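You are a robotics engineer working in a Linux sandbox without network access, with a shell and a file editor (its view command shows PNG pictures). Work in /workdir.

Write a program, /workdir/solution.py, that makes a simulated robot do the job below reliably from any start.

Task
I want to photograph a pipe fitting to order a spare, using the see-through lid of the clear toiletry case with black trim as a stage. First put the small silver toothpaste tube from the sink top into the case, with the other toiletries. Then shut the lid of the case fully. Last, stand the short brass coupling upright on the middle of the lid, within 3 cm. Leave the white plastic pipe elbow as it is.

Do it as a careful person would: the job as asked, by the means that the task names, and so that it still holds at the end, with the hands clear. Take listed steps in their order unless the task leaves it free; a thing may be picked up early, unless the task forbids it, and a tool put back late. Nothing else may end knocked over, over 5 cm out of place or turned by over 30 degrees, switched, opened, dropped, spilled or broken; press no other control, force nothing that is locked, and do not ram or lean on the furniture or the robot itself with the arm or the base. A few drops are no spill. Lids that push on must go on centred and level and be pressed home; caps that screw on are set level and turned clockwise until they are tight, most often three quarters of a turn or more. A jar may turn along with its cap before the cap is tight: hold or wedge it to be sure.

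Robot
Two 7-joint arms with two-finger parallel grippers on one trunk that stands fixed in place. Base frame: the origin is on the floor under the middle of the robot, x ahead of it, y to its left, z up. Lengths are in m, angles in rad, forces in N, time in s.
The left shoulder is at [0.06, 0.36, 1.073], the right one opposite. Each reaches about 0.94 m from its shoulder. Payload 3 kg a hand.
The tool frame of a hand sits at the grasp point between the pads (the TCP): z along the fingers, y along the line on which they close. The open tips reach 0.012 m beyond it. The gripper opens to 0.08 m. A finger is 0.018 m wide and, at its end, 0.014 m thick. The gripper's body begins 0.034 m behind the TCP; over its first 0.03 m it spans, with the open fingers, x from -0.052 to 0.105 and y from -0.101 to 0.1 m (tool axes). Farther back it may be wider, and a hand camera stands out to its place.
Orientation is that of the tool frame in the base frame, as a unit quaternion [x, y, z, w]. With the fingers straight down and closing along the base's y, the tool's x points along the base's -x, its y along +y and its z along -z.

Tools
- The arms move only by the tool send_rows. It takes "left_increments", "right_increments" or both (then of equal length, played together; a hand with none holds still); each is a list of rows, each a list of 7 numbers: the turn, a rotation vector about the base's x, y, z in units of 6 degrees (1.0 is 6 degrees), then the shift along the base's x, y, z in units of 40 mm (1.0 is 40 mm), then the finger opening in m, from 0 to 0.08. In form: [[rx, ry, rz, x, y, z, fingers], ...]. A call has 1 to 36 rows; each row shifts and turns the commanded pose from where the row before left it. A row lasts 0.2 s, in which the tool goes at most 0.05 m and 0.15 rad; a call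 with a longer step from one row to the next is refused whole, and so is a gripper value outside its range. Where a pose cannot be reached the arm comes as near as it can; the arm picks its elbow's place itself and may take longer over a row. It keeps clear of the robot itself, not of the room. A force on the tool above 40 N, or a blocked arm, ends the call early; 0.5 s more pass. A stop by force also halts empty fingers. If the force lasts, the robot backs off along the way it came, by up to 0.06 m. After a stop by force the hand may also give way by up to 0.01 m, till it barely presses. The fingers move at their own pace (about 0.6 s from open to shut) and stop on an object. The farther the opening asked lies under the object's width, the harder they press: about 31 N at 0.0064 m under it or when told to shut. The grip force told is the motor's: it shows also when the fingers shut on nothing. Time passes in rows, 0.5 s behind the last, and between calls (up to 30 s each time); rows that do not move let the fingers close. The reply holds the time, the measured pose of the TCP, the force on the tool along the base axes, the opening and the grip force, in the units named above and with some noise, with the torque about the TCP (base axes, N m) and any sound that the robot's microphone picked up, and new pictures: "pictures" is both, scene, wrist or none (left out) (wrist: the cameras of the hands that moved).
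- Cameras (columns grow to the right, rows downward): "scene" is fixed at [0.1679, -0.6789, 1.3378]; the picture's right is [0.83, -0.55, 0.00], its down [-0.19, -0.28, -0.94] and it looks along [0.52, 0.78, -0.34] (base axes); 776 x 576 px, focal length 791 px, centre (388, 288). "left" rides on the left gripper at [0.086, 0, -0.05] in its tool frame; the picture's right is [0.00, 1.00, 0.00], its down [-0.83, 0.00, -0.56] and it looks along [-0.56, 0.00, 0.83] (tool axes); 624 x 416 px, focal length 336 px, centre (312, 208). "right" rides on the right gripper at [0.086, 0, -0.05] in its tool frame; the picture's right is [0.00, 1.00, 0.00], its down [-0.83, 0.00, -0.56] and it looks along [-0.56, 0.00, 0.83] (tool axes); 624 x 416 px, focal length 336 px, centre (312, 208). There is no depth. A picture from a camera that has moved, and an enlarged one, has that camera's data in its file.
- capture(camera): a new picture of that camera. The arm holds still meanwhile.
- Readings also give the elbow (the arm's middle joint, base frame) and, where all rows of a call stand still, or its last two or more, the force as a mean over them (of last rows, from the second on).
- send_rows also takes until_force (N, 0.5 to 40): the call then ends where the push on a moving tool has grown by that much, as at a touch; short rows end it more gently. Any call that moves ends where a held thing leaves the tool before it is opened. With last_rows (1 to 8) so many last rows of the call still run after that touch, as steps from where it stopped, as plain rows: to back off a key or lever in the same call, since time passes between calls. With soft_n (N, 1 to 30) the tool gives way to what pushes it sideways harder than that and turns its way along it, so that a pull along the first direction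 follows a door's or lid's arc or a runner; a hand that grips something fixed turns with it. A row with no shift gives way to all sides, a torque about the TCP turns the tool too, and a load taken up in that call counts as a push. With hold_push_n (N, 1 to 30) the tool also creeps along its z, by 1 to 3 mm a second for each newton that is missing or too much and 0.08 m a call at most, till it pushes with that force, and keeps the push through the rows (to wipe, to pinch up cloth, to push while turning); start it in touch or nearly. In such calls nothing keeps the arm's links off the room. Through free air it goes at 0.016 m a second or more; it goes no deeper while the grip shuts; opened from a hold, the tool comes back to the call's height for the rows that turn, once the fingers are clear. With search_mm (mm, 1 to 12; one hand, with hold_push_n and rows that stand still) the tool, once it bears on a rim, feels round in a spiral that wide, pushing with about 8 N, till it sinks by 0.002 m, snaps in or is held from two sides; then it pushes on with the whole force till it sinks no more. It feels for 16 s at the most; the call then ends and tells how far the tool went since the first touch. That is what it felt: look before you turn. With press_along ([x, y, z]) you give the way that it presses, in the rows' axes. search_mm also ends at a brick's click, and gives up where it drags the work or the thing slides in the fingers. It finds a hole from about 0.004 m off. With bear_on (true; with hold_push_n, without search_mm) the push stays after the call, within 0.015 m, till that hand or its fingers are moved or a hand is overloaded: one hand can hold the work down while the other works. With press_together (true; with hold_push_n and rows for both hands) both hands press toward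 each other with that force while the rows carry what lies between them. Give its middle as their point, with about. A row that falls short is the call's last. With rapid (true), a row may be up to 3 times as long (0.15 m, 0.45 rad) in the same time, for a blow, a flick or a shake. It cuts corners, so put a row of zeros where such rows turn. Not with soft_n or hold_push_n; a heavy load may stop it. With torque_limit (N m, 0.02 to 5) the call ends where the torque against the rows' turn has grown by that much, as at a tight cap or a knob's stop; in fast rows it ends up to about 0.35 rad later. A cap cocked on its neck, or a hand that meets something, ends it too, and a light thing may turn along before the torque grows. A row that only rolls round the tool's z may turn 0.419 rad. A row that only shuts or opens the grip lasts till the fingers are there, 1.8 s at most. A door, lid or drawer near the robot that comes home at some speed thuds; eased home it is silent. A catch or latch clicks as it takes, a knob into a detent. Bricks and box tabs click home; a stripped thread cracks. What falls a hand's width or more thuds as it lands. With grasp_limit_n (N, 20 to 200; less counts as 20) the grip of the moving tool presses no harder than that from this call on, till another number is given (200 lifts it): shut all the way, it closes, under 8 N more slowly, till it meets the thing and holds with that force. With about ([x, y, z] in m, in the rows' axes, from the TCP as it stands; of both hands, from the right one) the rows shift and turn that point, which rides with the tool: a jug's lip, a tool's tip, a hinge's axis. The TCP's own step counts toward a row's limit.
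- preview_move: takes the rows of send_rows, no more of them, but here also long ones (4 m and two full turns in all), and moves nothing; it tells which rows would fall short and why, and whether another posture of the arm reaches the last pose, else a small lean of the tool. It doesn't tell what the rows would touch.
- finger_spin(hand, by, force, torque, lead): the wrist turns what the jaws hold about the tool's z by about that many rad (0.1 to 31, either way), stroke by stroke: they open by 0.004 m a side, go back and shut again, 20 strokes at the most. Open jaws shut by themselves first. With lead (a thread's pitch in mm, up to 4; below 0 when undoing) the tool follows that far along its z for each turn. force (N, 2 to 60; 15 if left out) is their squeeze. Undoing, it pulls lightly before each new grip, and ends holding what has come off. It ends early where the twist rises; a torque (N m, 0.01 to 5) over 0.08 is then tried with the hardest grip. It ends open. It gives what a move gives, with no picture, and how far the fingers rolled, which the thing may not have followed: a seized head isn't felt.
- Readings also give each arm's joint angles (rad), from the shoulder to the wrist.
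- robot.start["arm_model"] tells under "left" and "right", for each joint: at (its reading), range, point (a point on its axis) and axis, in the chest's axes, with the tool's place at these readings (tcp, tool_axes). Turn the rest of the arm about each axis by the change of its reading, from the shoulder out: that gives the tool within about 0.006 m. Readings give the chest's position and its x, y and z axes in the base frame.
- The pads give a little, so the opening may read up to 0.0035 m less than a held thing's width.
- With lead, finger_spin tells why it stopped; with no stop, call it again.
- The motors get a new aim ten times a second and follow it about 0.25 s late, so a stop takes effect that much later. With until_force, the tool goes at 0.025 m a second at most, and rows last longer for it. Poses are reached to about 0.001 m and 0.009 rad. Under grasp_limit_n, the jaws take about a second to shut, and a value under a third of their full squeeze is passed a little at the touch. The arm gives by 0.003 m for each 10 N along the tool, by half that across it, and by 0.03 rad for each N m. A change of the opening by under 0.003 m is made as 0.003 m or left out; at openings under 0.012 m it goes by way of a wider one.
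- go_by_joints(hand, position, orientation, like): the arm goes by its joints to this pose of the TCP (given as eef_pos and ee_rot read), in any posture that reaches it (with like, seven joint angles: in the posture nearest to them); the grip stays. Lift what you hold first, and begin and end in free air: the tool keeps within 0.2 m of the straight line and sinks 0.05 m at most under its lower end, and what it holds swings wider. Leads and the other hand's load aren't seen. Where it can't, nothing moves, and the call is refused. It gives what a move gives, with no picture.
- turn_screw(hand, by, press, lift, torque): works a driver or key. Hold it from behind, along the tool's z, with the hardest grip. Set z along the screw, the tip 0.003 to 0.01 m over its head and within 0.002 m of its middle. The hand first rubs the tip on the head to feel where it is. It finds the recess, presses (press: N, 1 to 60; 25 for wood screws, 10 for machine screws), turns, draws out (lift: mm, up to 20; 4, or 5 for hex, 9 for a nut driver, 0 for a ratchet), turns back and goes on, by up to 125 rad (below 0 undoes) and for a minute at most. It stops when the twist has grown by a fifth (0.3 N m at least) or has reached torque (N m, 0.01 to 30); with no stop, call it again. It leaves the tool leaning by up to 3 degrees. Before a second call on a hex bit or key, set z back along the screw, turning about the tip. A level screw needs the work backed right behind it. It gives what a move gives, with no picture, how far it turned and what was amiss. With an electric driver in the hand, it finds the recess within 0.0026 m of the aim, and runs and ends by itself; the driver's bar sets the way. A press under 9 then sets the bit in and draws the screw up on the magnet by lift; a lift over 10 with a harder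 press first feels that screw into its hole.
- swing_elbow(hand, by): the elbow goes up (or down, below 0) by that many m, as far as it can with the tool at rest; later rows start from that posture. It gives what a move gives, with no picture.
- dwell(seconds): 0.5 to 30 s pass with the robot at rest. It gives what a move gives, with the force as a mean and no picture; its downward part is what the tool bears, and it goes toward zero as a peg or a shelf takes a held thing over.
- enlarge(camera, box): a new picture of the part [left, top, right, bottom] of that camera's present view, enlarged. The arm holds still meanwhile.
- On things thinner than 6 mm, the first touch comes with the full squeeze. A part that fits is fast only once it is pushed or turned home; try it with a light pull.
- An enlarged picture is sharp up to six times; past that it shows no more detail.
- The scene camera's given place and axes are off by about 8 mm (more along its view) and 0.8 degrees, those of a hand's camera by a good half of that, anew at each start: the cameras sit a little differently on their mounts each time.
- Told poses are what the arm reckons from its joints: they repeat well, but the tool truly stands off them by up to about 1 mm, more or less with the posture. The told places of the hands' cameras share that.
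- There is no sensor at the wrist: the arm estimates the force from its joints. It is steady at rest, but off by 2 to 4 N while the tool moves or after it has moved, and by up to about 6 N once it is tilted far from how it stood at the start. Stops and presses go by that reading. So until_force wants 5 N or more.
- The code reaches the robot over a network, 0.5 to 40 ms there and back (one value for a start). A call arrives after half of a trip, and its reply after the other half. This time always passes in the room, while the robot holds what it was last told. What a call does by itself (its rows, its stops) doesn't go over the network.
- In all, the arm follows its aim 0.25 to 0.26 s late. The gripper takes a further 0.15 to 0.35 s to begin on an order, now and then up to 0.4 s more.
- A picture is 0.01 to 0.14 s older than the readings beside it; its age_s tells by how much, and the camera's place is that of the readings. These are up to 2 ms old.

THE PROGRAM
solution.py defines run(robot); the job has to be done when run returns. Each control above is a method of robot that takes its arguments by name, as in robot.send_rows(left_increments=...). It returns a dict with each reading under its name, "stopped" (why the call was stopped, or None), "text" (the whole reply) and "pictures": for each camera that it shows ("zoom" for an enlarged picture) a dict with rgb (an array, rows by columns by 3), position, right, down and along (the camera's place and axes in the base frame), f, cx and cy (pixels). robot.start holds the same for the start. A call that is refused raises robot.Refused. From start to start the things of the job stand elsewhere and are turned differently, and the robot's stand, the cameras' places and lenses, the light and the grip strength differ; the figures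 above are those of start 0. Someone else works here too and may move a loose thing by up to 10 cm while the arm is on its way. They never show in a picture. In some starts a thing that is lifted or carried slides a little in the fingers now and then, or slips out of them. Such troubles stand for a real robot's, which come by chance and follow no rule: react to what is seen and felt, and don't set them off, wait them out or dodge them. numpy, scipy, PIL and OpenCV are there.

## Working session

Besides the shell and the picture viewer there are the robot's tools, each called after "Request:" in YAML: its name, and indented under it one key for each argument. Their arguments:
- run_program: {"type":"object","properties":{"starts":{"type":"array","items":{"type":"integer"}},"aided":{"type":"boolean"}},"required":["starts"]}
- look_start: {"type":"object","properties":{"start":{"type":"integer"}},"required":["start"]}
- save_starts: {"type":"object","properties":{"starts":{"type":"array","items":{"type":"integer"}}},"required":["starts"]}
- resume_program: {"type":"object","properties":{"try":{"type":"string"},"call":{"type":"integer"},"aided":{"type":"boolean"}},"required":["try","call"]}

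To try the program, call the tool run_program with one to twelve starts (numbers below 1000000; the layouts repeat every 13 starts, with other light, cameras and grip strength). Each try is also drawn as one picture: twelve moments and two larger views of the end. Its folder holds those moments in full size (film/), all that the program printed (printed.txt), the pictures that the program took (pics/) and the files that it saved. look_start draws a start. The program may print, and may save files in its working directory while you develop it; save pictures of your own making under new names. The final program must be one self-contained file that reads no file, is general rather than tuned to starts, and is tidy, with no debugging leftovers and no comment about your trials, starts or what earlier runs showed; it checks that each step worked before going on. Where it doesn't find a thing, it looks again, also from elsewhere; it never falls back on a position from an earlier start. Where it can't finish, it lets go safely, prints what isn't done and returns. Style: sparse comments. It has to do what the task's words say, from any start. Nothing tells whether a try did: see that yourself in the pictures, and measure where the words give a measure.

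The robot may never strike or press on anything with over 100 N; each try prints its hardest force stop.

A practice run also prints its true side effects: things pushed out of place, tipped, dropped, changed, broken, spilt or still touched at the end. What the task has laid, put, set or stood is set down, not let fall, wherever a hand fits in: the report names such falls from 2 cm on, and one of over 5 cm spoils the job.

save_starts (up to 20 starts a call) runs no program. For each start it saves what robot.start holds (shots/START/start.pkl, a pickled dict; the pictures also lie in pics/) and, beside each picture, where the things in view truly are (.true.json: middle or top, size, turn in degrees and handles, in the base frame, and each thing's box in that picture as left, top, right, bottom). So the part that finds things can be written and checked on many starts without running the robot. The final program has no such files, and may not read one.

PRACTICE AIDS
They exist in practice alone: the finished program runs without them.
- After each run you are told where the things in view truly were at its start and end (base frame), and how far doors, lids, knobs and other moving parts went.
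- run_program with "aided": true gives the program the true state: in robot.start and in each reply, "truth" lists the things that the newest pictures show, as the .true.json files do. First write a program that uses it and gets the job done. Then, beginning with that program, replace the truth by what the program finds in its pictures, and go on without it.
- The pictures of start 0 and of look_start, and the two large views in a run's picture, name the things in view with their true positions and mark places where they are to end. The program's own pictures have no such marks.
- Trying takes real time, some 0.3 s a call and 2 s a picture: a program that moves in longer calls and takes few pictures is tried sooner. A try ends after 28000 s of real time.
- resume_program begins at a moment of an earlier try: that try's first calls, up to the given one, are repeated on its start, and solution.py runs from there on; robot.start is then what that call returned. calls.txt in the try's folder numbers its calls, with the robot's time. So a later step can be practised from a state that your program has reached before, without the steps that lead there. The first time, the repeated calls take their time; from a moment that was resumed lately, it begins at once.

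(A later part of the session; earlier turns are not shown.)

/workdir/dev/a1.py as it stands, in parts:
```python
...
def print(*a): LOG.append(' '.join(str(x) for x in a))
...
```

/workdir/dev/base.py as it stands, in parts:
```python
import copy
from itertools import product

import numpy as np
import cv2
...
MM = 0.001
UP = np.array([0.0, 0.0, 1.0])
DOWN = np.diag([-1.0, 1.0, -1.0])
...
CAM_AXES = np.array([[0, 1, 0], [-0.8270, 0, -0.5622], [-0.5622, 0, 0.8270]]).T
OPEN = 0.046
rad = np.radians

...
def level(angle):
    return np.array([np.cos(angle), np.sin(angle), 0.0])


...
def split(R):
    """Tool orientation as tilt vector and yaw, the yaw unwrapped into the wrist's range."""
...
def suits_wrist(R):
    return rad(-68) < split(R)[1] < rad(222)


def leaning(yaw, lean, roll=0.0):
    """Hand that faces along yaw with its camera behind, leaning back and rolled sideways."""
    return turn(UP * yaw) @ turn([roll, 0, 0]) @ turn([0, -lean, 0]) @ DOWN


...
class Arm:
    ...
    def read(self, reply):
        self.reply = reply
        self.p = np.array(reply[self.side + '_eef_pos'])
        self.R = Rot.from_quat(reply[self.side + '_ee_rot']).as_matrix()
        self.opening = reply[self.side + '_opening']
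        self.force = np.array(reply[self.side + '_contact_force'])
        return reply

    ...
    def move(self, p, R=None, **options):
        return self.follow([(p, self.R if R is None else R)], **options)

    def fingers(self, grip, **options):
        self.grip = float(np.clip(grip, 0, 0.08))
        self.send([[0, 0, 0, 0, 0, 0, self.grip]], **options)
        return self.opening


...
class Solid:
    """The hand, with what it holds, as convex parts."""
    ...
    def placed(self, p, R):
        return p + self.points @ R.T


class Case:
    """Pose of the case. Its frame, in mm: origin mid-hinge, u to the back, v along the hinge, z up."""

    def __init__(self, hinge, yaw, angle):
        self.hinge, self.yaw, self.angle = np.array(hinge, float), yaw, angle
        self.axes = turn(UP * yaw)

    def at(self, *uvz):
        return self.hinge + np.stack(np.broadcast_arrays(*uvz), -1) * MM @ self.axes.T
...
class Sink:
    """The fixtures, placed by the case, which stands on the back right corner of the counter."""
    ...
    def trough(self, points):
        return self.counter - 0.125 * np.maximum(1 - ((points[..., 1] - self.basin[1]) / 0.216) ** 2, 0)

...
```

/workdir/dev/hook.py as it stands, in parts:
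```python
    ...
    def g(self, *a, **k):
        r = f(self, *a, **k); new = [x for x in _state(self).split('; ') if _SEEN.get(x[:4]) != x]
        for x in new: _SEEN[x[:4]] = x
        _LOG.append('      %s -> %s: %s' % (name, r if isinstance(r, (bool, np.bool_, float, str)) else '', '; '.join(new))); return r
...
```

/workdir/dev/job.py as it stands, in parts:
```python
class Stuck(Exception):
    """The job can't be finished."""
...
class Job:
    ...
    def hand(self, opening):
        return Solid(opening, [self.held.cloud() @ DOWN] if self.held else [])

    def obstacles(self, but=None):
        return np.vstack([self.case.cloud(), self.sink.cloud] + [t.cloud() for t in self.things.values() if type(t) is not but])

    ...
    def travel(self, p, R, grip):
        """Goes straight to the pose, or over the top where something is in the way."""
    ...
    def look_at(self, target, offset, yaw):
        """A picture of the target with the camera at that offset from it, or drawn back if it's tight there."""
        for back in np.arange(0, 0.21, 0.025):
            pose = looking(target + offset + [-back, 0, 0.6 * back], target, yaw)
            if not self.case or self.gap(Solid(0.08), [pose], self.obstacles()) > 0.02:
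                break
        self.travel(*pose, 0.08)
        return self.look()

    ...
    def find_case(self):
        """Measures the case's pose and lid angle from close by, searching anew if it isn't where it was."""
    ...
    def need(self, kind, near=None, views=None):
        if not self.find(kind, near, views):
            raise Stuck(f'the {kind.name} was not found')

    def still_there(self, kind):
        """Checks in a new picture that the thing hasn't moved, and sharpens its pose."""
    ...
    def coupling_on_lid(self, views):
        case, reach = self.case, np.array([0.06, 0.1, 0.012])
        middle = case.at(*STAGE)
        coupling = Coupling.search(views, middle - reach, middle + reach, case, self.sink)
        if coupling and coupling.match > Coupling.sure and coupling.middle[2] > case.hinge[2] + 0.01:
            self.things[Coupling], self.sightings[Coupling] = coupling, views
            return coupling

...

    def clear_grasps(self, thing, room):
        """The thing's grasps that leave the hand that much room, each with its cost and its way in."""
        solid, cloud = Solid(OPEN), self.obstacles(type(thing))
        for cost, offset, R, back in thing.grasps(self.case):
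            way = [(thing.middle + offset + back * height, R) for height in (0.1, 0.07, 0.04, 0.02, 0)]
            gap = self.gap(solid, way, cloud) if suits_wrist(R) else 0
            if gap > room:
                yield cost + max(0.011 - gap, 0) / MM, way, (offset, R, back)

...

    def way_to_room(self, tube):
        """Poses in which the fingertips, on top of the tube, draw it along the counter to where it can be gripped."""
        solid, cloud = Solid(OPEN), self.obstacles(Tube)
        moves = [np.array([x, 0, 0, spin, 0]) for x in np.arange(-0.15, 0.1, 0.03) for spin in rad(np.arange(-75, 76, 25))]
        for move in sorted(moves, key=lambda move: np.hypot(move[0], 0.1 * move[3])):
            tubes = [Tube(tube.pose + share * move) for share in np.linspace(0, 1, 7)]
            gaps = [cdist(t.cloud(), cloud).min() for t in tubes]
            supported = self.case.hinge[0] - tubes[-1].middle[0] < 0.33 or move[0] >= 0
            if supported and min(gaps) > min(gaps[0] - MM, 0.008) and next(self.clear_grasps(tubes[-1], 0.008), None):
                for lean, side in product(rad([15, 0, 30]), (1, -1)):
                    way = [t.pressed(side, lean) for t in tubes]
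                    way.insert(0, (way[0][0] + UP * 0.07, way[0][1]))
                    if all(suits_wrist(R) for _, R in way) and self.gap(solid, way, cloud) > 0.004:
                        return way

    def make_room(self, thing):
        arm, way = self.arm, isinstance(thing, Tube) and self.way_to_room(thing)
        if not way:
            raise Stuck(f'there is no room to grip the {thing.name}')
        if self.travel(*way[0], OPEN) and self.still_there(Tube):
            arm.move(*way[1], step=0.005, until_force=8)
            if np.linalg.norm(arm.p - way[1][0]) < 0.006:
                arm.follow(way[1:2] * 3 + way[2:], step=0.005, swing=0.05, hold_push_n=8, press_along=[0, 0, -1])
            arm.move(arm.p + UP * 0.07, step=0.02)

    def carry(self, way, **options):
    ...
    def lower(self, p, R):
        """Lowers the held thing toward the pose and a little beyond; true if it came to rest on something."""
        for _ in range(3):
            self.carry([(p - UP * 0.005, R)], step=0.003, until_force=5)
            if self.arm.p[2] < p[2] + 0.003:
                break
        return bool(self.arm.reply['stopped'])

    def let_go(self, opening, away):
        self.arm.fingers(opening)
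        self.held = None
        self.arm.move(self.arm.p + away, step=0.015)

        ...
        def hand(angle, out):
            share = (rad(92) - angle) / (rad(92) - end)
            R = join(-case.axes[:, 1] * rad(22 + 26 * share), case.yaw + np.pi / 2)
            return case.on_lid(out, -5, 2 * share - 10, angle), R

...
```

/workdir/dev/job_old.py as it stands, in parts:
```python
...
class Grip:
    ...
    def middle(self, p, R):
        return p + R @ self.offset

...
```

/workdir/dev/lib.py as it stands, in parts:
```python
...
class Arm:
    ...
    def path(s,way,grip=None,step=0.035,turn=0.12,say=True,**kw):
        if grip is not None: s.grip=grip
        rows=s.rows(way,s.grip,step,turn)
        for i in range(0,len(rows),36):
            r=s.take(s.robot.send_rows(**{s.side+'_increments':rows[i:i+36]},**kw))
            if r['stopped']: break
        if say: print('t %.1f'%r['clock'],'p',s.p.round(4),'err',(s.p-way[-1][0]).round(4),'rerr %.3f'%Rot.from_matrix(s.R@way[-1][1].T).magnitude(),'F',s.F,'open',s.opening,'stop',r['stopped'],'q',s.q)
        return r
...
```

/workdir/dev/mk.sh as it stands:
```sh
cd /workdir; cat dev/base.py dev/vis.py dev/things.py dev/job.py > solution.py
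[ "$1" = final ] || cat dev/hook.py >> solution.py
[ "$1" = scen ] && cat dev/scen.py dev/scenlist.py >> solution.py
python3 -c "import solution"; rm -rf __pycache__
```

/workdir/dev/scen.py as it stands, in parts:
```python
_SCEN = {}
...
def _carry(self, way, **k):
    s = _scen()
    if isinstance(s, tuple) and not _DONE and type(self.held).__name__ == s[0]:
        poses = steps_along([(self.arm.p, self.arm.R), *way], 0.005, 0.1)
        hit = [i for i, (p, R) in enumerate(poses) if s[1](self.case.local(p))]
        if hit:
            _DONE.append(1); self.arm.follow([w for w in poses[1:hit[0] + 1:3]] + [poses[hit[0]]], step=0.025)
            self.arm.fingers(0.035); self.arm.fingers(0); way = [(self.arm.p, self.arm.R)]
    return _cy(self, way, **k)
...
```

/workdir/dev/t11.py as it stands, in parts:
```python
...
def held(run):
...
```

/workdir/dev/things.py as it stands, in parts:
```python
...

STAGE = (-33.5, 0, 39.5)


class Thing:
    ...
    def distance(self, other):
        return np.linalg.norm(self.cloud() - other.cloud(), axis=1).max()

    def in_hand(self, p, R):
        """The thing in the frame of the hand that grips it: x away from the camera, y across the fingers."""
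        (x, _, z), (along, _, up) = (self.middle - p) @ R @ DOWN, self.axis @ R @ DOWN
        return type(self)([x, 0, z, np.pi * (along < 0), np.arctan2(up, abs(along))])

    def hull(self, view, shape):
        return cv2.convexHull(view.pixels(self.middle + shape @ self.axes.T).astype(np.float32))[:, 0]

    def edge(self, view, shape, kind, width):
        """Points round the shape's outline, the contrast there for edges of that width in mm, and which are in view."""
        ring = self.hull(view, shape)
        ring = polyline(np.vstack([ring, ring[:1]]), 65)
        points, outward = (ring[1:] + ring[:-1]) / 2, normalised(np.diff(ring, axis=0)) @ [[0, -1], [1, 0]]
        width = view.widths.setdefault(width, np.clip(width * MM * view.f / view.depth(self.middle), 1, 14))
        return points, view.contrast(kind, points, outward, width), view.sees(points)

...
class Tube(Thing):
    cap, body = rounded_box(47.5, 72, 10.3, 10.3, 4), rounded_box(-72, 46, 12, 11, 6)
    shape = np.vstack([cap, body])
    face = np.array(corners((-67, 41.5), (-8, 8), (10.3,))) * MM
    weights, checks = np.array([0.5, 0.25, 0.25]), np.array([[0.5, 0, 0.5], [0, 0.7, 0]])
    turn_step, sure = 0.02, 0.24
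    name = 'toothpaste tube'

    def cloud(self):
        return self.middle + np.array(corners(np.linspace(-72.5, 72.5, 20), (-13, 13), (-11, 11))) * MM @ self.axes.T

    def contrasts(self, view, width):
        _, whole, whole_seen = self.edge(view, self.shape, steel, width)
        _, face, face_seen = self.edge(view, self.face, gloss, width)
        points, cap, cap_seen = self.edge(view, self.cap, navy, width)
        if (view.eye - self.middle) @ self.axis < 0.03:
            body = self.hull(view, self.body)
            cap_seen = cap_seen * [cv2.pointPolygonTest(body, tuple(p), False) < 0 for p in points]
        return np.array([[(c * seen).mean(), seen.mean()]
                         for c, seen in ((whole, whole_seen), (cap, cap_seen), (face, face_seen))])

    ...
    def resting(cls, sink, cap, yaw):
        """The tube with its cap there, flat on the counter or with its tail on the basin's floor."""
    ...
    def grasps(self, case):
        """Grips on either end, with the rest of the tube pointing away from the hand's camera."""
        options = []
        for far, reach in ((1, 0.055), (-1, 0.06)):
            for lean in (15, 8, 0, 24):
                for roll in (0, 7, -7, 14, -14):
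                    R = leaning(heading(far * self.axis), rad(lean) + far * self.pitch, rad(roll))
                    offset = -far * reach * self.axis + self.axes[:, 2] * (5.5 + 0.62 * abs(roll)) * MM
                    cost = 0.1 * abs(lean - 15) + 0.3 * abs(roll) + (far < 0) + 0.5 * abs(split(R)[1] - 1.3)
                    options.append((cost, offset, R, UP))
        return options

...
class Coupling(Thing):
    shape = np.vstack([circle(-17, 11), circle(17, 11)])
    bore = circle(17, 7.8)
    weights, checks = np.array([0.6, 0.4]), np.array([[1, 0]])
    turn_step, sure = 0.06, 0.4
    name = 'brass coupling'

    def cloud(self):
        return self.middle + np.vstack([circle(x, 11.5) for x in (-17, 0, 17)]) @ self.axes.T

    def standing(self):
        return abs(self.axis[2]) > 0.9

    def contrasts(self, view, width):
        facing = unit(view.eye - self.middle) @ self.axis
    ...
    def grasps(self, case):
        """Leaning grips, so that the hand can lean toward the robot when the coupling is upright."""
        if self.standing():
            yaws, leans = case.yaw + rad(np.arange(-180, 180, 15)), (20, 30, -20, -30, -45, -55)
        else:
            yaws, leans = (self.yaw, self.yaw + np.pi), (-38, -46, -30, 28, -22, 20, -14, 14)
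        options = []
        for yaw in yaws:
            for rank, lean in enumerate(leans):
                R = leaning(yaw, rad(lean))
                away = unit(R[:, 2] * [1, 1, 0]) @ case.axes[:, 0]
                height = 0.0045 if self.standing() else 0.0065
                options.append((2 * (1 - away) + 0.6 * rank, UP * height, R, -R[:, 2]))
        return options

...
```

```bash
cd /workdir && python3 - <<'E'
def sub(f,a,b):
    s=open(f).read(); assert s.count(a)==1,(f,a,s.count(a)); open(f,'w').write(s.replace(a,b))
def between(f,a,b,new):
    s=open(f).read(); i=s.index(a); j=s.index(b,i) if b else len(s); open(f,'w').write(s[:i]+new+s[j:])
B,T,J='dev/base.py','dev/things.py','dev/job.py'
sub(B,'OPEN = 0.046\n','OPEN, WIDE = 0.046, 0.06\n')
sub(T,'''    def hull(self''','''    def any_grasps(self):
        """Grips anywhere along the thing, also askew, so that it turns as the fingers close."""
        for yaw, lean, roll, along in product(range(0, 360, 15), (-15, -28, 0, 12), (0, 10, -10), self.holds):
            skew, R = abs((yaw + 90) % 180 - 90), leaning(self.yaw + rad(yaw), rad(lean), rad(roll))
            if skew <= self.most_skew:
                yield 0.05 * skew + 0.1 * abs(roll) + 40 * abs(along), along * self.axis + UP * 0.007, R, -R[:, 2]

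    def hull(self''')
sub(T,"    turn_step, sure = 0.02, 0.24\n","    turn_step, sure = 0.02, 0.24\n    holds, most_skew = (0, 0.025, -0.025, 0.045, -0.045), 45\n")
sub(T,"    turn_step, sure = 0.06, 0.4\n","    turn_step, sure = 0.06, 0.4\n    holds, most_skew = (0,), 90\n")
between(J,'    def clear_grasps(','    def way_to_room(','''    def clear_grasps(self, thing, grasps, opening, room):
        """The grasps that leave the hand that much room, each with its cost and its way in."""
        solid, cloud = Solid(opening), self.obstacles(type(thing))
        for cost, offset, R, back in grasps:
            way = [(thing.middle + offset + back * height, R) for height in (0.1, 0.07, 0.04, 0.02, 0)]
            gap = self.gap(solid, way, cloud) if suits_wrist(R) else 0
            if gap > room:
                yield cost + max(0.011 - gap, 0) / MM, way, (offset, R, back, opening)

    def best_grasp(self, thing, grasps, opening, failed):
        options = sorted(self.clear_grasps(thing, grasps, opening, 0.003),
                         key=lambda o: o[0] + sum(5 for R in failed if np.trace(R.T @ o[1][0][1]) > 2.9))
        return next((grasp for _, way, grasp in options[:20] if self.arm.reaches([way[0], way[-1]])), None)

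    def close_on(self, kind, offset, R, back, opening, trusted):
        """Comes in along the given way, watching the thing, and grips it; says how that went."""
        arm = self.arm

        def over(height):
            return self.things[kind].middle + offset + back * height

        if not self.travel(over(0.1), R, opening):
            return 'missed'
        outcome = 'missed'
        for height in (0.04, 0.0):
            if not self.still_there(kind) and not trusted:
                outcome = 'moved'
                break
            if not arm.move(over(height), R, step=0.005, until_force=8):
                break
        else:
            if 0.018 < arm.fingers(0, grasp_limit_n=200) < opening - 0.015:
                self.held, self.origin = self.things.pop(kind).in_hand(arm.p, arm.R), (arm.p, arm.R)
                self.trail = []
                return 'held'
            arm.fingers(opening)
        arm.move(over(0.1), R, step=0.02)
        return outcome

    def pick(self, kind):
        """Grips the thing so that it can be placed, first shifting it if need be; gives the way back out."""
        failed, trusted = [], False
        for _ in range(7):
            thing = self.things[kind]
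            near, sunk = thing.middle, thing.middle[2] < self.sink.counter
            direct = not (sunk and kind is Tube) and self.best_grasp(thing, thing.grasps(self.case), OPEN, failed)
            grasp = direct or ((sunk or kind is Coupling) and self.best_grasp(thing, thing.any_grasps(), WIDE, failed))
            outcome = self.close_on(kind, *grasp, trusted) if grasp else self.make_room(thing)
            if outcome == 'missed':
                failed.append(grasp[1])
            elif outcome == 'held' and direct:
                return grasp[2]
            elif outcome == 'held':
                near = self.lay_out(grasp[2])
            if near[2] < self.case.hinge[2] or not self.coupling_on_lid(self.find_case()):
                self.need(kind, near)
            trusted = self.things[kind].distance(thing) < 0.004
        raise Stuck(f'the {kind.name} could not be picked up')

    def lay_out(self, back):
        """Lays the held thing on a free part of the counter."""
        arm, R = self.arm, self.arm.R
        solid, cloud, load = self.hand(WIDE), self.obstacles(), self.held.cloud() @ DOWN @ R.T
        spots = [self.sink.corner + [x, y, -load[:, 2].min()] - load.mean(0) * [1, 1, 0]
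                 for x in (-0.23, -0.26, -0.2, -0.29, -0.17) for y in (-0.04, -0.02, -0.06)]
        p = max(spots, key=lambda p: min(self.gap(solid, [(p + UP * 0.006, R)], cloud), 0.015))
        top = max(p[2], arm.p[2]) + 0.045
        lifted = arm.p + back / back[2] * (top - arm.p[2])
        self.carry([(lifted, R), (np.r_[p[0], lifted[1], top], R), (np.r_[p[:2], top], R)], step=0.015)
        self.lower(p, R)
        self.let_go(WIDE, -0.07 * R[:, 2])
        return p

''')
sub(J,"next(self.clear_grasps(tubes[-1], 0.008), None):","next(self.clear_grasps(tubes[-1], tubes[-1].grasps(self.case), OPEN, 0.008), None):")
sub(J,"arm, way = self.arm, isinstance(thing, Tube) and self.way_to_room(thing)","arm, way = self.arm, isinstance(thing, Tube) and not thing.pitch and self.way_to_room(thing)")
sub(J,"supported = self.case.hinge[0] -","supported = self.sink.corner[0] -")
E
cat > dev/t21.py <<'E'
import sys,time;sys.path.insert(0,'dev')
exec(open('dev/base.py').read()+open('dev/vis.py').read()+open('dev/things.py').read()+open('dev/job.py').read())
np.set_printoptions(precision=0,suppress=True,linewidth=200)
class FA:
    def reaches(s,w): return True
def mk(things,angle):
    j=Job.__new__(Job); j.arm=FA(); j.case=Case([0.744,-0.021,0.957],rad(13),rad(angle)); j.sink=Sink(j.case); j.things=things; j.held=None; return j
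rng=np.random.default_rng(0); n=0
def desc(g): return 'None' if g is None else 'off %s yaw %.0f tilt %.0f'%(g[0]*1000,np.degrees(split(g[1])[1]),np.degrees(np.linalg.norm(split(g[1])[0])))
while n<22:
    j=mk({},92 if sys.argv[1]=='t' else 0); s=j.sink; p=s.basin+[rng.uniform(-.08,.08),rng.normal()*(0.04 if sys.argv[1]=='t' else 0.02),0]; yaw=rng.uniform(-np.pi,np.pi)
    if sys.argv[1]=='t':
        cap=p+0.06*level(yaw); cap[2]=s.trough(cap)+0.013; t=Tube.resting(s,cap,yaw)
    else: p[2]=s.trough(p)+0.0118; t=Coupling([*p,yaw,0])
    if abs(t.cloud()[:,0]-s.basin[0]).max()>0.09 or cdist(t.cloud(),s.cloud).min()<0.006: continue
    n+=1; j.things={type(t):t}; t0=time.time()
    d=j.best_grasp(t,t.grasps(j.case),OPEN,[]); g=j.best_grasp(t,t.any_grasps(),WIDE,[])
    print((t.middle-s.basin)*1000,'%.0f'%np.degrees(yaw),'| direct',desc(d),'| any',desc(g),'%.1fs'%(time.time()-t0))
E
sh dev/mk.sh; python3 dev/t21.py t > /tmp/o0 2>&1 & python3 dev/t21.py c > /tmp/o1 2>&1; wait; cat /tmp/o0; echo; cat /tmp/o1
```

```text
[-22. -52. -97.] -64 | direct None | any off [-11.  22.   1.] yaw 161 tilt 0 0.7s
[-12.  73. -98.] 178 | direct None | any None 0.6s
[ 72.  38. -98.] 93 | direct None | any None 0.5s
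[-13.  54. -99.] 46 | direct None | any off [-17. -18.   2.] yaw 196 tilt 10 0.5s
[  14.   48. -100.] -128 | direct None | any off [-27. -35.  -2.] yaw 187 tilt 0 0.5s
[ -31.   -9. -106.] 131 | direct None | any off [0. 0. 7.] yaw 161 tilt 0 0.6s
[  73.   -6. -101.] 89 | direct None | any None 0.5s
[  13.   56. -103.] 9 | direct None | any None 0.6s
[  4. -78. -96.] 173 | direct None | any None 0.9s
[ -50.   23. -101.] -110 | direct None | any off [0. 0. 7.] yaw 205 tilt 10 0.5s
[  12.  -64. -100.] 166 | direct None | any None 0.9s
[  45. -116.  -67.] 113 | direct None | any None 1.0s
[-29. 110. -72.] 101 | direct None | any None 0.5s
[   7.  -43. -104.] -33 | direct None | any off [-21.  14.   4.] yaw 177 tilt 10 0.8s
[ -11.   29. -107.] 31 | direct None | any off [0. 0. 7.] yaw 181 tilt 10 0.6s
[ -27.   12. -102.] -108 | direct None | any off [0. 0. 7.] yaw 207 tilt 0 0.5s
[ 64. -64. -92.] -94 | direct None | any None 0.7s
[  13.   40. -108.] 171 | direct None | any off [0. 0. 7.] yaw -40 tilt 16 0.7s
[   3. -109.  -70.] 100 | direct None | any off [-4. 21. -7.] yaw 132 tilt 30 0.8s
[-43. -36. -99.] 70 | direct None | any off [ 8. 23.  2.] yaw 205 tilt 0 0.5s
[   5.   43. -107.] -5 | direct None | any None 0.7s
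[ -48.   -4. -102.] 104 | direct None | any None 0.5s

[  70.  -12. -113.] -179 | direct None | any None 0.2s
[ -52.  -11. -113.] 15 | direct None | any None 0.2s
[ -32.   21. -112.] -170 | direct None | any None 0.2s
[ -60.  -13. -113.] 53 | direct None | any None 0.2s
[ -23.  -25. -112.] -64 | direct None | any None 0.2s
[  62.   29. -111.] 44 | direct None | any None 0.2s
[ -67.   26. -111.] 103 | direct None | any None 0.2s
[ -42.   -0. -113.] -159 | direct None | any off [0. 0. 7.] yaw 186 tilt 0 0.2s
[ -26.    8. -113.] -18 | direct None | any None 0.2s
[ -15.  -23. -112.] -147 | direct None | any None 0.2s
[ -48.   26. -111.] -49 | direct None | any None 0.2s
[ -63.    1. -113.] 154 | direct None | any None 0.2s
[ -12.   36. -110.] 178 | direct None | any off [0. 0. 7.] yaw 148 tilt 10 0.2s
[  72.   19. -112.] 93 | direct None | any None 0.2s
[ -14.  -22. -112.] 76 | direct None | any None 0.2s
[  69.   12. -113.] 82 | direct None | any None 0.2s
[  68.   34. -110.] -175 | direct None | any None 0.2s
[ -56.   21. -112.] 140 | direct None | any None 0.2s
[ -69.   28. -111.] -156 | direct None | any None 0.2s
[ -25.   23. -112.] 168 | direct None | any None 0.2s
[ -34.    5. -113.] 19 | direct None | any None 0.2s
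[ -14.   26. -111.] 46 | direct None | any None 0.2s
```

```bash
cd /workdir && python3 - <<'E'
def sub(f,a,b):
    s=open(f).read(); assert s.count(a)==1,(f,a,s.count(a)); open(f,'w').write(s.replace(a,b))
def between(f,a,b,new):
    s=open(f).read(); i=s.index(a); j=s.index(b,i) if b else len(s); open(f,'w').write(s[:i]+new+s[j:])
B,T,J='dev/base.py','dev/things.py','dev/job.py'
sub(B,'OPEN, WIDE = 0.046, 0.06\n','OPEN = 0.046\n')
sub(B,'import copy\n','import copy\nfrom collections import namedtuple\nfrom functools import lru_cache\n')
sub(B,'''class Case:''','''empty_hand = lru_cache(Solid)


class Case:''')
sub(T,"STAGE = (-33.5, 0, 39.5)\n","STAGE = (-33.5, 0, 39.5)\nGrasp = namedtuple('Grasp', 'cost offset R back opening')\n")
between(T,'    def any_grasps(','    def hull(self','''    def any_grasps(self):
        """Grips anywhere along the thing, also askew, so that it turns as the fingers close."""
        for yaw, lean, roll in product(range(0, 360, 15), (-36, -26, -15, 0, 12, 24), (0, 8, -8, 16, -16)):
            skew, R = abs((yaw + 90) % 180 - 90), leaning(self.yaw + rad(yaw), rad(lean), rad(roll))
            for along, height in product(self.holds, (0.006, 0.0095) if skew <= self.most_skew else ()):
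                yield Grasp(0.05 * skew + 0.1 * abs(roll) + 40 * abs(along) + 400 * height,
                            along * self.axis + UP * height, R, -R[:, 2], self.span(rad(skew)) + 0.013)

''')
sub(T,'''    def contrasts(self, view, width):
        _, whole, whole_seen = self.edge(view, self.shape, steel''','''    def span(self, skew):
        return 0.026 / np.cos(skew) + 0.018 * np.tan(skew)

    def contrasts(self, view, width):
        _, whole, whole_seen = self.edge(view, self.shape, steel''')
sub(T,'''    def standing(self):''','''    def span(self, skew):
        return 0.023 * np.cos(skew) + 0.034 * np.sin(skew)

    def standing(self):''')
sub(T,"options.append((cost, offset, R, UP))","options.append(Grasp(cost, offset, R, UP, OPEN))")
sub(T,"options.append((2 * (1 - away) + 0.6 * rank, UP * height, R, -R[:, 2]))","options.append(Grasp(2 * (1 - away) + 0.6 * rank, UP * height, R, -R[:, 2], OPEN))")
between(J,'    def clear_grasps(','    def lay_out(','''    def clear_grasps(self, thing, grasps, room):
        """The grasps that leave the hand that much room on its way in, the tight ones at a higher cost."""
        cloud = self.obstacles(type(thing))
        for grasp in grasps:
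            solid, p = empty_hand(round(grasp.opening, 3)), thing.middle + grasp.offset
            if self.sink.gap(solid.placed(p, grasp.R)) > room and suits_wrist(grasp.R):
                gap = self.gap(solid, [(p + grasp.back * h, grasp.R) for h in (0, 0.02, 0.04, 0.07, 0.1)], cloud)
                if gap > room:
                    yield grasp._replace(cost=grasp.cost + max(0.011 - gap, 0) / MM)

    def best_grasp(self, thing, grasps, failed):
        def cost(grasp):
            return grasp.cost + sum(5 for other in failed if np.trace(other.R.T @ grasp.R) > 2.9)

        for grasp in sorted(self.clear_grasps(thing, grasps, 0.003), key=cost)[:20]:
            if self.arm.reaches([(thing.middle + grasp.offset + grasp.back * h, grasp.R) for h in (0.1, 0)]):
                return grasp

    def close_on(self, kind, grasp, trusted):
        """Comes in along the grasp's way, watching the thing, and grips it; says how that went."""
        arm = self.arm

        def over(height):
            return self.things[kind].middle + grasp.offset + grasp.back * height, grasp.R

        if not self.travel(*over(0.1), grasp.opening):
            return 'missed'
        outcome = 'missed'
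        for height in (0.04, 0.0):
            if not self.still_there(kind) and not trusted:
                outcome = 'moved'
                break
            if not arm.move(*over(height), step=0.005, until_force=8):
                break
        else:
            if 0.018 < arm.fingers(0, grasp_limit_n=200) < grasp.opening - 0.006:
                self.held, self.origin = self.things.pop(kind).in_hand(arm.p, arm.R), (arm.p, arm.R)
                self.trail = []
                return 'held'
            arm.fingers(grasp.opening)
        arm.move(*over(0.1), step=0.02)
        return outcome

    def pick(self, kind):
        """Grips the thing so that it can be placed, first shifting it if need be; gives the way back out."""
        failed, trusted = [], False
        for _ in range(7):
            thing = self.things[kind]
            near, grasp = thing.middle, self.best_grasp(thing, thing.grasps(self.case), failed)
            shifting = not grasp and (kind is Coupling or near[2] < self.sink.counter)
            if shifting:
                grasp = self.best_grasp(thing, thing.any_grasps(), failed)
            outcome = self.close_on(kind, grasp, trusted) if grasp else self.make_room(thing)
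            if outcome == 'missed':
                failed.append(grasp)
            elif outcome == 'held':
                if not shifting:
                    return grasp.back
                near = self.lay_out(grasp.back)
            if near[2] < self.case.hinge[2] or not self.coupling_on_lid(self.find_case()):
                self.need(kind, near)
            trusted = self.things[kind].distance(thing) < 0.004
        raise Stuck(f'the {kind.name} could not be picked up')

''')
sub(J,"self.hand(WIDE)","self.hand(0.055)"); sub(J,"self.let_go(WIDE,","self.let_go(0.055,")
sub(J,"tubes[-1].grasps(self.case), OPEN, 0.008)","tubes[-1].grasps(self.case), 0.008)")
sub(J,"solid, cloud = Solid(OPEN), self.obstacles(Tube)","solid, cloud = empty_hand(OPEN), self.obstacles(Tube)")
sub(J,"self.gap(Solid(0.08), [pose]","self.gap(empty_hand(0.08), [pose]")
s=open('dev/t21.py').read().replace(",OPEN,[])",",[])").replace(",WIDE,[])",",[])").replace("g[0]*1000","g.offset*1000").replace("g[1]","g.R").replace("'| direct',desc(d),'| any',desc(g)","'| direct '+desc(d) if d else '| any '+desc(g)")
open('dev/t21.py','w').write(s)
E
sh dev/mk.sh; python3 dev/t21.py t > /tmp/o0 2>&1 & python3 dev/t21.py c > /tmp/o1 2>&1; wait; cat /tmp/o0; echo; cat /tmp/o1
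```

```text
[-22. -52. -97.] -64 | any off [-11.  22.   0.] yaw 161 tilt 8 0.2s
[-12.  73. -98.] 178 | any off [ 0.  0. 10.] yaw 206 tilt 22 0.2s
[ 72.  38. -98.] 93 | any None 0.2s
[-13.  54. -99.] 46 | any off [0. 0. 6.] yaw 209 tilt 17 0.2s
[  14.   48. -100.] -128 | any off [15. 19. 15.] yaw 215 tilt 37 0.3s
[ -31.   -9. -106.] 131 | any off [0. 0. 6.] yaw 161 tilt 0 0.2s
[  73.   -6. -101.] 89 | any None 0.2s
[  13.   56. -103.] 9 | any off [-25.  -4.   5.] yaw 174 tilt 16 0.2s
[  4. -78. -96.] 173 | any off [ 0.  0. 10.] yaw 147 tilt 30 0.2s
[ -50.   23. -101.] -110 | any off [ 8. 23.  9.] yaw 205 tilt 8 0.2s
[  12.  -64. -100.] 166 | any off [-44.  10.   2.] yaw 166 tilt 16 0.2s
[  45. -116.  -67.] 113 | any off [-15.  35. -15.] yaw 148 tilt 39 0.2s
[-29. 110. -72.] 101 | any None 0.2s
[   7.  -43. -104.] -33 | any off [-21.  14.   3.] yaw 177 tilt 8 0.3s
[ -11.   29. -107.] 31 | any off [0. 0. 6.] yaw 181 tilt 8 0.3s
[ -27.   12. -102.] -108 | any off [0. 0. 6.] yaw 207 tilt 0 0.2s
[ 64. -64. -92.] -94 | any None 0.2s
[  13.   40. -108.] 171 | any off [-25.   4.   7.] yaw 171 tilt 16 0.3s
[   3. -109.  -70.] 100 | any off [0. 0. 6.] yaw 135 tilt 39 0.3s
[-43. -36. -99.] 70 | any off [ 8. 23.  1.] yaw 205 tilt 0 0.2s
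[   5.   43. -107.] -5 | any off [-25.   2.   6.] yaw 175 tilt 16 0.3s
[ -48.   -4. -102.] 104 | any off [ 11. -44.   8.] yaw 151 tilt 22 0.2s

[  70.  -12. -113.] -179 | any off [ 0.  0. 10.] yaw 3 tilt 25 0.1s
[ -52.  -11. -113.] 15 | any off [ 0.  0. 10.] yaw 180 tilt 12 0.1s
[ -32.   21. -112.] -170 | any off [ 0.  0. 10.] yaw 190 tilt 8 0.1s
[ -60.  -13. -113.] 53 | any off [ 0.  0. 10.] yaw 187 tilt 14 0.1s
[ -23.  -25. -112.] -64 | any off [ 0.  0. 10.] yaw 176 tilt 8 0.1s
[  62.   29. -111.] 44 | any off [ 0.  0. 10.] yaw 13 tilt 25 0.1s
[ -67.   26. -111.] 103 | any None 0.1s
[ -42.   -0. -113.] -159 | any off [ 0.  0. 10.] yaw 186 tilt 0 0.1s
[ -26.    8. -113.] -18 | any off [ 0.  0. 10.] yaw 162 tilt 0 0.1s
[ -15.  -23. -112.] -147 | any off [0. 0. 6.] yaw 213 tilt 8 0.1s
[ -48.   26. -111.] -49 | any off [ 0.  0. 10.] yaw 176 tilt 8 0.1s
[ -63.    1. -113.] 154 | any off [ 0.  0. 10.] yaw 184 tilt 12 0.1s
[ -12.   36. -110.] 178 | any off [ 0.  0. 10.] yaw 178 tilt 8 0.1s
[  72.   19. -112.] 93 | any off [ 0.  0. 10.] yaw 1 tilt 25 0.1s
[ -14.  -22. -112.] 76 | any off [ 0.  0. 10.] yaw 196 tilt 8 0.1s
[  69.   12. -113.] 82 | any None 0.1s
[  68.   34. -110.] -175 | any off [ 0.  0. 10.] yaw 4 tilt 25 0.1s
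[ -56.   21. -112.] 140 | any off [ 0.  0. 10.] yaw 171 tilt 14 0.1s
[ -69.   28. -111.] -156 | any None 0.1s
[ -25.   23. -112.] 168 | any off [0. 0. 6.] yaw 168 tilt 8 0.1s
[ -34.    5. -113.] 19 | any off [ 0.  0. 10.] yaw 199 tilt 0 0.1s
[ -14.   26. -111.] 46 | any off [ 0.  0. 10.] yaw 181 tilt 8 0.1s
```

```bash
cd /workdir && python3 - <<'E'
s=open('dev/scen.py').read()
i=s.index('_bg = '); j=s.index('_cy = ')
s=s[:i]+s[j:]
s=s.replace("            self.arm.fingers(0.035)","            if len(s) > 2: s[2](self.arm)\n            self.arm.fingers(0.035)")
open('dev/scen.py','w').write(s)
E
cat > dev/scenlist.py <<'E'
_SCEN.update({(0.596, -0.009): ('Tube', lambda l: l[2] > 75),
  (0.553, 0.001): ('Coupling', lambda l: l[2] > -70, lambda a: a.move(a.p + [-0.06, 0.07, 0])),
  (0.549, -0.033): ('Coupling', lambda l: l[2] > -84, lambda a: a.move(a.p + [-0.07, -0.02, 0], leaning(0.4, rad(-30)))),
  (0.582, -0.067): ('Coupling', lambda l: l[2] > 30, lambda a: a.move(a.p, leaning(0.3, rad(10))))})
E
sh dev/mk.sh scen
```

```text
(no output)
```

Request:
run_program:
  starts: [4,3,2,0]
  aided: true

```text
start 4: the program ran to its end; ended at 179 s after 132 calls; force stops 0; side effects: none; picture: runs/018_start4/film.png
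truly, at the start (base frame, m): travel toothpaste middle [0.596, -0.009, 0.855], turned -156.0 degrees; clear toiletry case middle [0.716, 0.002, 0.907], turned -78.0 degrees; clear toiletry case lid middle [0.756, 0.033, 0.993], turned to 92.3 degrees (shut 0.0, open 95.0); brass coupling middle [0.425, -0.038, 0.861], turned -24.0 degrees; soap dispenser pump middle [0.756, 0.462, 1.002], slid to -0.0 (shut 0.0, open 0.014); sink hot tap middle [0.782, 0.315, 0.927], turned to 0.0 degrees (shut 0.0, open 80.0); sink cold tap middle [0.782, 0.197, 0.927], turned to 0.0 degrees (shut 0.0, open 80.0); pop-up rod middle [0.808, 0.256, 0.926], slid to -0.0 (shut 0.0, open 0.03); soap dispenser middle [0.764, 0.457, 0.919], turned -125.0 degrees; oval sponge middle [0.773, 0.381, 0.877]; bathroom window middle [0.906, -0.183, 1.246], slid to 0.0 (shut 0.0, open 0.46); small hairbrush middle [0.688, 0.008, 0.899], turned -79.0 degrees; palm brush middle [0.762, 0.529, 0.902], turned -90.0 degrees; toothbrush case middle [0.721, 0.026, 0.889], turned -73.0 degrees; travel spray middle [0.69, 0.017, 0.876], turned -72.0 degrees; plastic pipe elbow middle [0.541, 0.515, 0.855], turned -90.0 degrees
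truly, at the end (base frame, m): travel toothpaste middle [0.719, 0.023, 0.925], turned -75.0 degrees; clear toiletry case middle [0.72, 0.003, 0.907], turned -78.0 degrees; clear toiletry case lid middle [0.713, 0.025, 0.967], turned to -0.0 degrees (shut 0.0, open 95.0); brass coupling middle [0.717, 0.024, 0.996], turned -53.0 degrees; bathroom window middle [0.906, -0.183, 1.246], slid to 0.0 (shut 0.0, open 0.46); small hairbrush middle [0.692, 0.01, 0.899], turned -80.0 degrees; toothbrush case middle [0.727, 0.028, 0.889], turned -73.0 degrees; travel spray middle [0.694, 0.019, 0.876], turned -73.0 degrees; sink cold tap middle [0.782, 0.197, 0.927], turned to 0.0 degrees (shut 0.0, open 80.0); shower curtain middle [0.322, 0.652, 1.049], its own corners [[0.019, 0.652, 0.171], [0.655, 0.637, 0.171], [0.63, 0.677, 1.93], [0.05, 0.717, 1.93]], 3% lying open; pop-up rod middle [0.808, 0.256, 0.926], slid to -0.0 (shut 0.0, open 0.03)
truly, parts that move: clear toiletry case lid turns from 0 (shut) to 95 (open) degrees: 92.3 at the start, -0 to 92.3 on the way, -0 at the end; soap dispenser pump slides from 0 (shut) to 14 (open) mm: -0 at the start, -0 to -0 on the way, -0 at the end; sink hot tap turns from 0 (shut) to 80 (open) degrees: 0 at the start, 0 to 0 on the way, 0 at the end; sink cold tap turns from 0 (shut) to 80 (open) degrees: 0 at the start, 0 to 0 on the way, 0 at the end; pop-up rod slides from 0 (shut) to 30 (open) mm: -0 at the start, -0 to -0 on the way, -0 at the end; bathroom window slides from 0 (shut) to 460 (open) mm: 0 at the start, 0 to 0 on the way, 0 at the end; pop-up stopper slides from 0 (shut) to 12 (open) mm: 0 at the start, 0 to 0 on the way, 0 at the end; flush lever turns from 0 (shut) to 28 (open) degrees: -0 at the start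, -0 to -0 on the way, -0 at the end

start 3: the program ran to its end; ended at 154 s after 109 calls; force stops 0; side effects: pipe coupling1 tipped; pipe coupling1 was dropped, not set down; picture: runs/018_start3/film.png
truly, at the start (base frame, m): travel toothpaste middle [0.553, 0.001, 0.855], turned 152.0 degrees; clear toiletry case middle [0.715, 0.002, 0.907], turned -77.0 degrees; clear toiletry case lid middle [0.754, 0.034, 0.993], turned to 92.3 degrees (shut 0.0, open 95.0); brass coupling middle [0.441, -0.032, 0.861], turned -137.0 degrees; soap dispenser pump middle [0.756, 0.462, 1.002], slid to -0.0 (shut 0.0, open 0.014); sink hot tap middle [0.782, 0.315, 0.927], turned to 0.0 degrees (shut 0.0, open 80.0); bathroom window middle [0.906, -0.183, 1.246], slid to 0.0 (shut 0.0, open 0.46); sink cold tap middle [0.782, 0.196, 0.927], turned to 0.0 degrees (shut 0.0, open 80.0); soap dispenser middle [0.764, 0.457, 0.919], turned -125.0 degrees; oval sponge middle [0.773, 0.381, 0.877]; palm brush middle [0.762, 0.529, 0.902], turned -90.0 degrees; air freshener can button middle [0.403, -0.507, 0.968], slid to -0.0 (shut 0.0, open 0.004); plastic pipe elbow middle [0.542, 0.514, 0.855], turned -90.0 degrees; small hairbrush middle [0.687, 0.007, 0.9], turned -78.0 degrees; artificial boxwood middle [0.411, -0.326, 0.824], turned -95.0 degrees
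truly, at the end (base frame, m): travel toothpaste middle [0.729, 0.019, 0.925], turned -88.0 degrees; clear toiletry case middle [0.72, 0.002, 0.907], turned -78.0 degrees; clear toiletry case lid middle [0.713, 0.024, 0.967], turned to -0.0 degrees (shut 0.0, open 95.0); brass coupling middle [0.568, 0.22, 0.73], turned 91.0 degrees; small hairbrush middle [0.692, 0.008, 0.9], turned -79.0 degrees; pop-up stopper middle [0.595, 0.25, 0.734], slid to 0.0 (shut 0.0, open 0.012); travel spray middle [0.693, 0.017, 0.876], turned -74.0 degrees; sink cold tap middle [0.782, 0.196, 0.927], turned to 0.0 degrees (shut 0.0, open 80.0); toothbrush case middle [0.723, 0.027, 0.889], turned -73.0 degrees; sink hot tap middle [0.782, 0.315, 0.927], turned to 0.0 degrees (shut 0.0, open 80.0); plastic pipe elbow middle [0.542, 0.514, 0.855], turned -90.0 degrees; oval sponge middle [0.773, 0.381, 0.877]; shower curtain middle [0.322, 0.651, 1.049], its own corners [[0.019, 0.652, 0.171], [0.655, 0.637, 0.171], [0.63, 0.677, 1.93], [0.05, 0.717, 1.93]], 3% lying open; soap dispenser pump middle [0.756, 0.462, 1.002], slid to -0.0 (shut 0.0, open 0.014); soap dispenser middle [0.764, 0.457, 0.919], turned -125.0 degrees
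truly, parts that move: clear toiletry case lid turns from 0 (shut) to 95 (open) degrees: 92.3 at the start, -0 to 92.4 on the way, -0 at the end; soap dispenser pump slides from 0 (shut) to 14 (open) mm: -0 at the start, -0 to -0 on the way, -0 at the end; sink hot tap turns from 0 (shut) to 80 (open) degrees: 0 at the start, 0 to 0 on the way, 0 at the end; bathroom window slides from 0 (shut) to 460 (open) mm: 0 at the start, 0 to 0 on the way, 0 at the end; sink cold tap turns from 0 (shut) to 80 (open) degrees: 0 at the start, 0 to 0 on the way, 0 at the end; air freshener can button slides from 0 (shut) to 4 (open) mm: -0 at the start, -0 to -0 on the way, -0 at the end; pop-up rod slides from 0 (shut) to 30 (open) mm: -0 at the start, -0 to -0 on the way, 0 at the end; pop-up stopper slides from 0 (shut) to 12 (open) mm: 0 at the start, 0 to 0 on the way, 0 at the end
Not done: stand the coupling on the lid (there is no room to grip the brass coupling).

start 2: the program ran to its end; ended at 146 s after 100 calls; force stops 0; side effects: pipe coupling1 tipped; pipe coupling1 on the floor; pipe coupling1 was dropped, not set down; picture: runs/018_start2/film.png
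truly, at the start (base frame, m): travel toothpaste middle [0.549, -0.033, 0.855], turned 159.0 degrees; clear toiletry case middle [0.665, 0.002, 0.907], turned -77.0 degrees; clear toiletry case lid middle [0.704, 0.034, 0.993], turned to 92.3 degrees (shut 0.0, open 95.0); brass coupling middle [0.351, 0.017, 0.861], turned -38.0 degrees; bathroom window middle [0.856, -0.183, 1.246], slid to 0.0 (shut 0.0, open 0.46); sink cold tap middle [0.732, 0.197, 0.927], turned to 0.0 degrees (shut 0.0, open 80.0); soap dispenser pump middle [0.706, 0.462, 1.002], slid to -0.0 (shut 0.0, open 0.014); sink hot tap middle [0.732, 0.315, 0.927], turned to 0.0 degrees (shut 0.0, open 80.0); pop-up rod middle [0.758, 0.256, 0.926], slid to -0.0 (shut 0.0, open 0.03); small hairbrush middle [0.637, 0.007, 0.9], turned -78.0 degrees
truly, at the end (base frame, m): travel toothpaste middle [0.685, 0.022, 0.925], turned -82.0 degrees; clear toiletry case middle [0.669, 0.004, 0.907], turned -78.0 degrees; clear toiletry case lid middle [0.663, 0.026, 0.967], turned to -0.0 degrees (shut 0.0, open 95.0); brass coupling middle [0.13, 0.288, 0.011], turned -174.0 degrees; sink cold tap middle [0.732, 0.197, 0.927], turned to 0.0 degrees (shut 0.0, open 80.0); soap dispenser pump middle [0.706, 0.462, 1.002], slid to -0.0 (shut 0.0, open 0.014); sink hot tap middle [0.732, 0.315, 0.927], turned to 0.0 degrees (shut 0.0, open 80.0); shower curtain middle [0.272, 0.652, 1.049], its own corners [[-0.031, 0.652, 0.171], [0.605, 0.637, 0.171], [0.58, 0.677, 1.93], [0.0, 0.717, 1.93]], 3% lying open; small hairbrush middle [0.641, 0.01, 0.9], turned -78.0 degrees; pop-up rod middle [0.758, 0.256, 0.926], slid to -0.0 (shut 0.0, open 0.03); plastic pipe elbow middle [0.491, 0.515, 0.855], turned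 -90.0 degrees; travel spray middle [0.642, 0.018, 0.876], turned -74.0 degrees; toothbrush case middle [0.673, 0.029, 0.889], turned -73.0 degrees; oval sponge middle [0.723, 0.381, 0.877]; soap dispenser middle [0.714, 0.457, 0.919], turned -125.0 degrees
truly, parts that move: clear toiletry case lid turns from 0 (shut) to 95 (open) degrees: 92.3 at the start, -0 to 92.4 on the way, -0 at the end; bathroom window slides from 0 (shut) to 460 (open) mm: 0 at the start, 0 to 0 on the way, 0 at the end; sink cold tap turns from 0 (shut) to 80 (open) degrees: 0 at the start, 0 to 0 on the way, 0 at the end; soap dispenser pump slides from 0 (shut) to 14 (open) mm: -0 at the start, -0 to -0 on the way, -0 at the end; sink hot tap turns from 0 (shut) to 80 (open) degrees: 0 at the start, 0 to 0 on the way, 0 at the end; pop-up rod slides from 0 (shut) to 30 (open) mm: -0 at the start, -0 to -0 on the way, -0 at the end; pop-up stopper slides from 0 (shut) to 12 (open) mm: 0 at the start, 0 to 0 on the way, 0 at the end; flush lever turns from 0 (shut) to 28 (open) degrees: -0 at the start, -0 to -0 on the way, -0 at the end
Not done: stand the coupling on the lid (the brass coupling was not found).

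start 0: the program ran to its end; ended at 171 s after 120 calls; force stops 0; side effects: pipe coupling1 tipped; pipe coupling1 on the floor; pipe coupling1 was dropped, not set down; picture: runs/018_start0/film.png
truly, at the start (base frame, m): travel toothpaste middle [0.582, -0.067, 0.855], turned 33.0 degrees; clear toiletry case middle [0.765, -0.048, 0.907], turned -77.0 degrees; clear toiletry case lid middle [0.804, -0.016, 0.993], turned to 92.3 degrees (shut 0.0, open 95.0); brass coupling middle [0.446, -0.029, 0.861], turned -170.0 degrees; bathroom window middle [0.956, -0.233, 1.246], slid to 0.0 (shut 0.0, open 0.46); sink cold tap middle [0.832, 0.146, 0.927], turned to 0.0 degrees (shut 0.0, open 80.0); soap dispenser pump middle [0.806, 0.412, 1.002], slid to -0.0 (shut 0.0, open 0.014); sink hot tap middle [0.832, 0.265, 0.927], turned to 0.0 degrees (shut 0.0, open 80.0); pop-up rod middle [0.858, 0.206, 0.926], slid to -0.0 (shut 0.0, open 0.03); small hairbrush middle [0.737, -0.043, 0.9], turned -78.0 degrees; toothbrush case middle [0.768, -0.023, 0.889], turned -72.0 degrees; travel spray middle [0.738, -0.034, 0.876], turned -73.0 degrees; oval sponge middle [0.823, 0.331, 0.877]; soap dispenser middle [0.814, 0.407, 0.919], turned -125.0 degrees
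truly, at the end (base frame, m): travel toothpaste middle [0.787, -0.025, 0.925], turned 102.0 degrees; clear toiletry case middle [0.769, -0.047, 0.907], turned -77.0 degrees; clear toiletry case lid middle [0.762, -0.025, 0.967], turned to -0.0 degrees (shut 0.0, open 95.0); shower curtain middle [0.372, 0.601, 1.049], its own corners [[0.069, 0.602, 0.171], [0.705, 0.587, 0.171], [0.68, 0.627, 1.93], [0.1, 0.667, 1.93]], 3% lying open; small hairbrush middle [0.741, -0.041, 0.9], turned -77.0 degrees; sink cold tap middle [0.832, 0.146, 0.927], turned to 0.0 degrees (shut 0.0, open 80.0); travel spray middle [0.742, -0.033, 0.876], turned -73.0 degrees; toothbrush case middle [0.772, -0.021, 0.889], turned -72.0 degrees; shower liner middle [0.337, 0.724, 1.089], its own corners [[-0.009, 0.734, 0.252], [0.623, 0.77, 0.25], [0.65, 0.727, 1.93], [0.03, 0.683, 1.93]], 4% lying open; sink hot tap middle [0.832, 0.265, 0.927], turned to 0.0 degrees (shut 0.0, open 80.0); pop-up rod middle [0.858, 0.206, 0.926], slid to -0.0 (shut 0.0, open 0.03); soap dispenser pump middle [0.806, 0.412, 1.002], slid to -0.0 (shut 0.0, open 0.014)
truly, parts that move: clear toiletry case lid turns from 0 (shut) to 95 (open) degrees: 92.3 at the start, -0 to 92.4 on the way, -0 at the end; bathroom window slides from 0 (shut) to 460 (open) mm: 0 at the start, 0 to 0 on the way, 0 at the end; sink cold tap turns from 0 (shut) to 80 (open) degrees: 0 at the start, 0 to 0 on the way, 0 at the end; soap dispenser pump slides from 0 (shut) to 14 (open) mm: -0 at the start, -0 to -0 on the way, -0 at the end; sink hot tap turns from 0 (shut) to 80 (open) degrees: 0 at the start, 0 to 0 on the way, 0 at the end; pop-up rod slides from 0 (shut) to 30 (open) mm: -0 at the start, -0 to -0 on the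 way, -0 at the end; pop-up stopper slides from 0 (shut) to 12 (open) mm: 0 at the start, 0 to 0 on the way, 0 at the end; flush lever turns from 0 (shut) to 28 (open) degrees: -0 at the start, -0 to -0 on the way, -0 at the end
Not done: stand the coupling on the lid (the brass coupling was not found).
```

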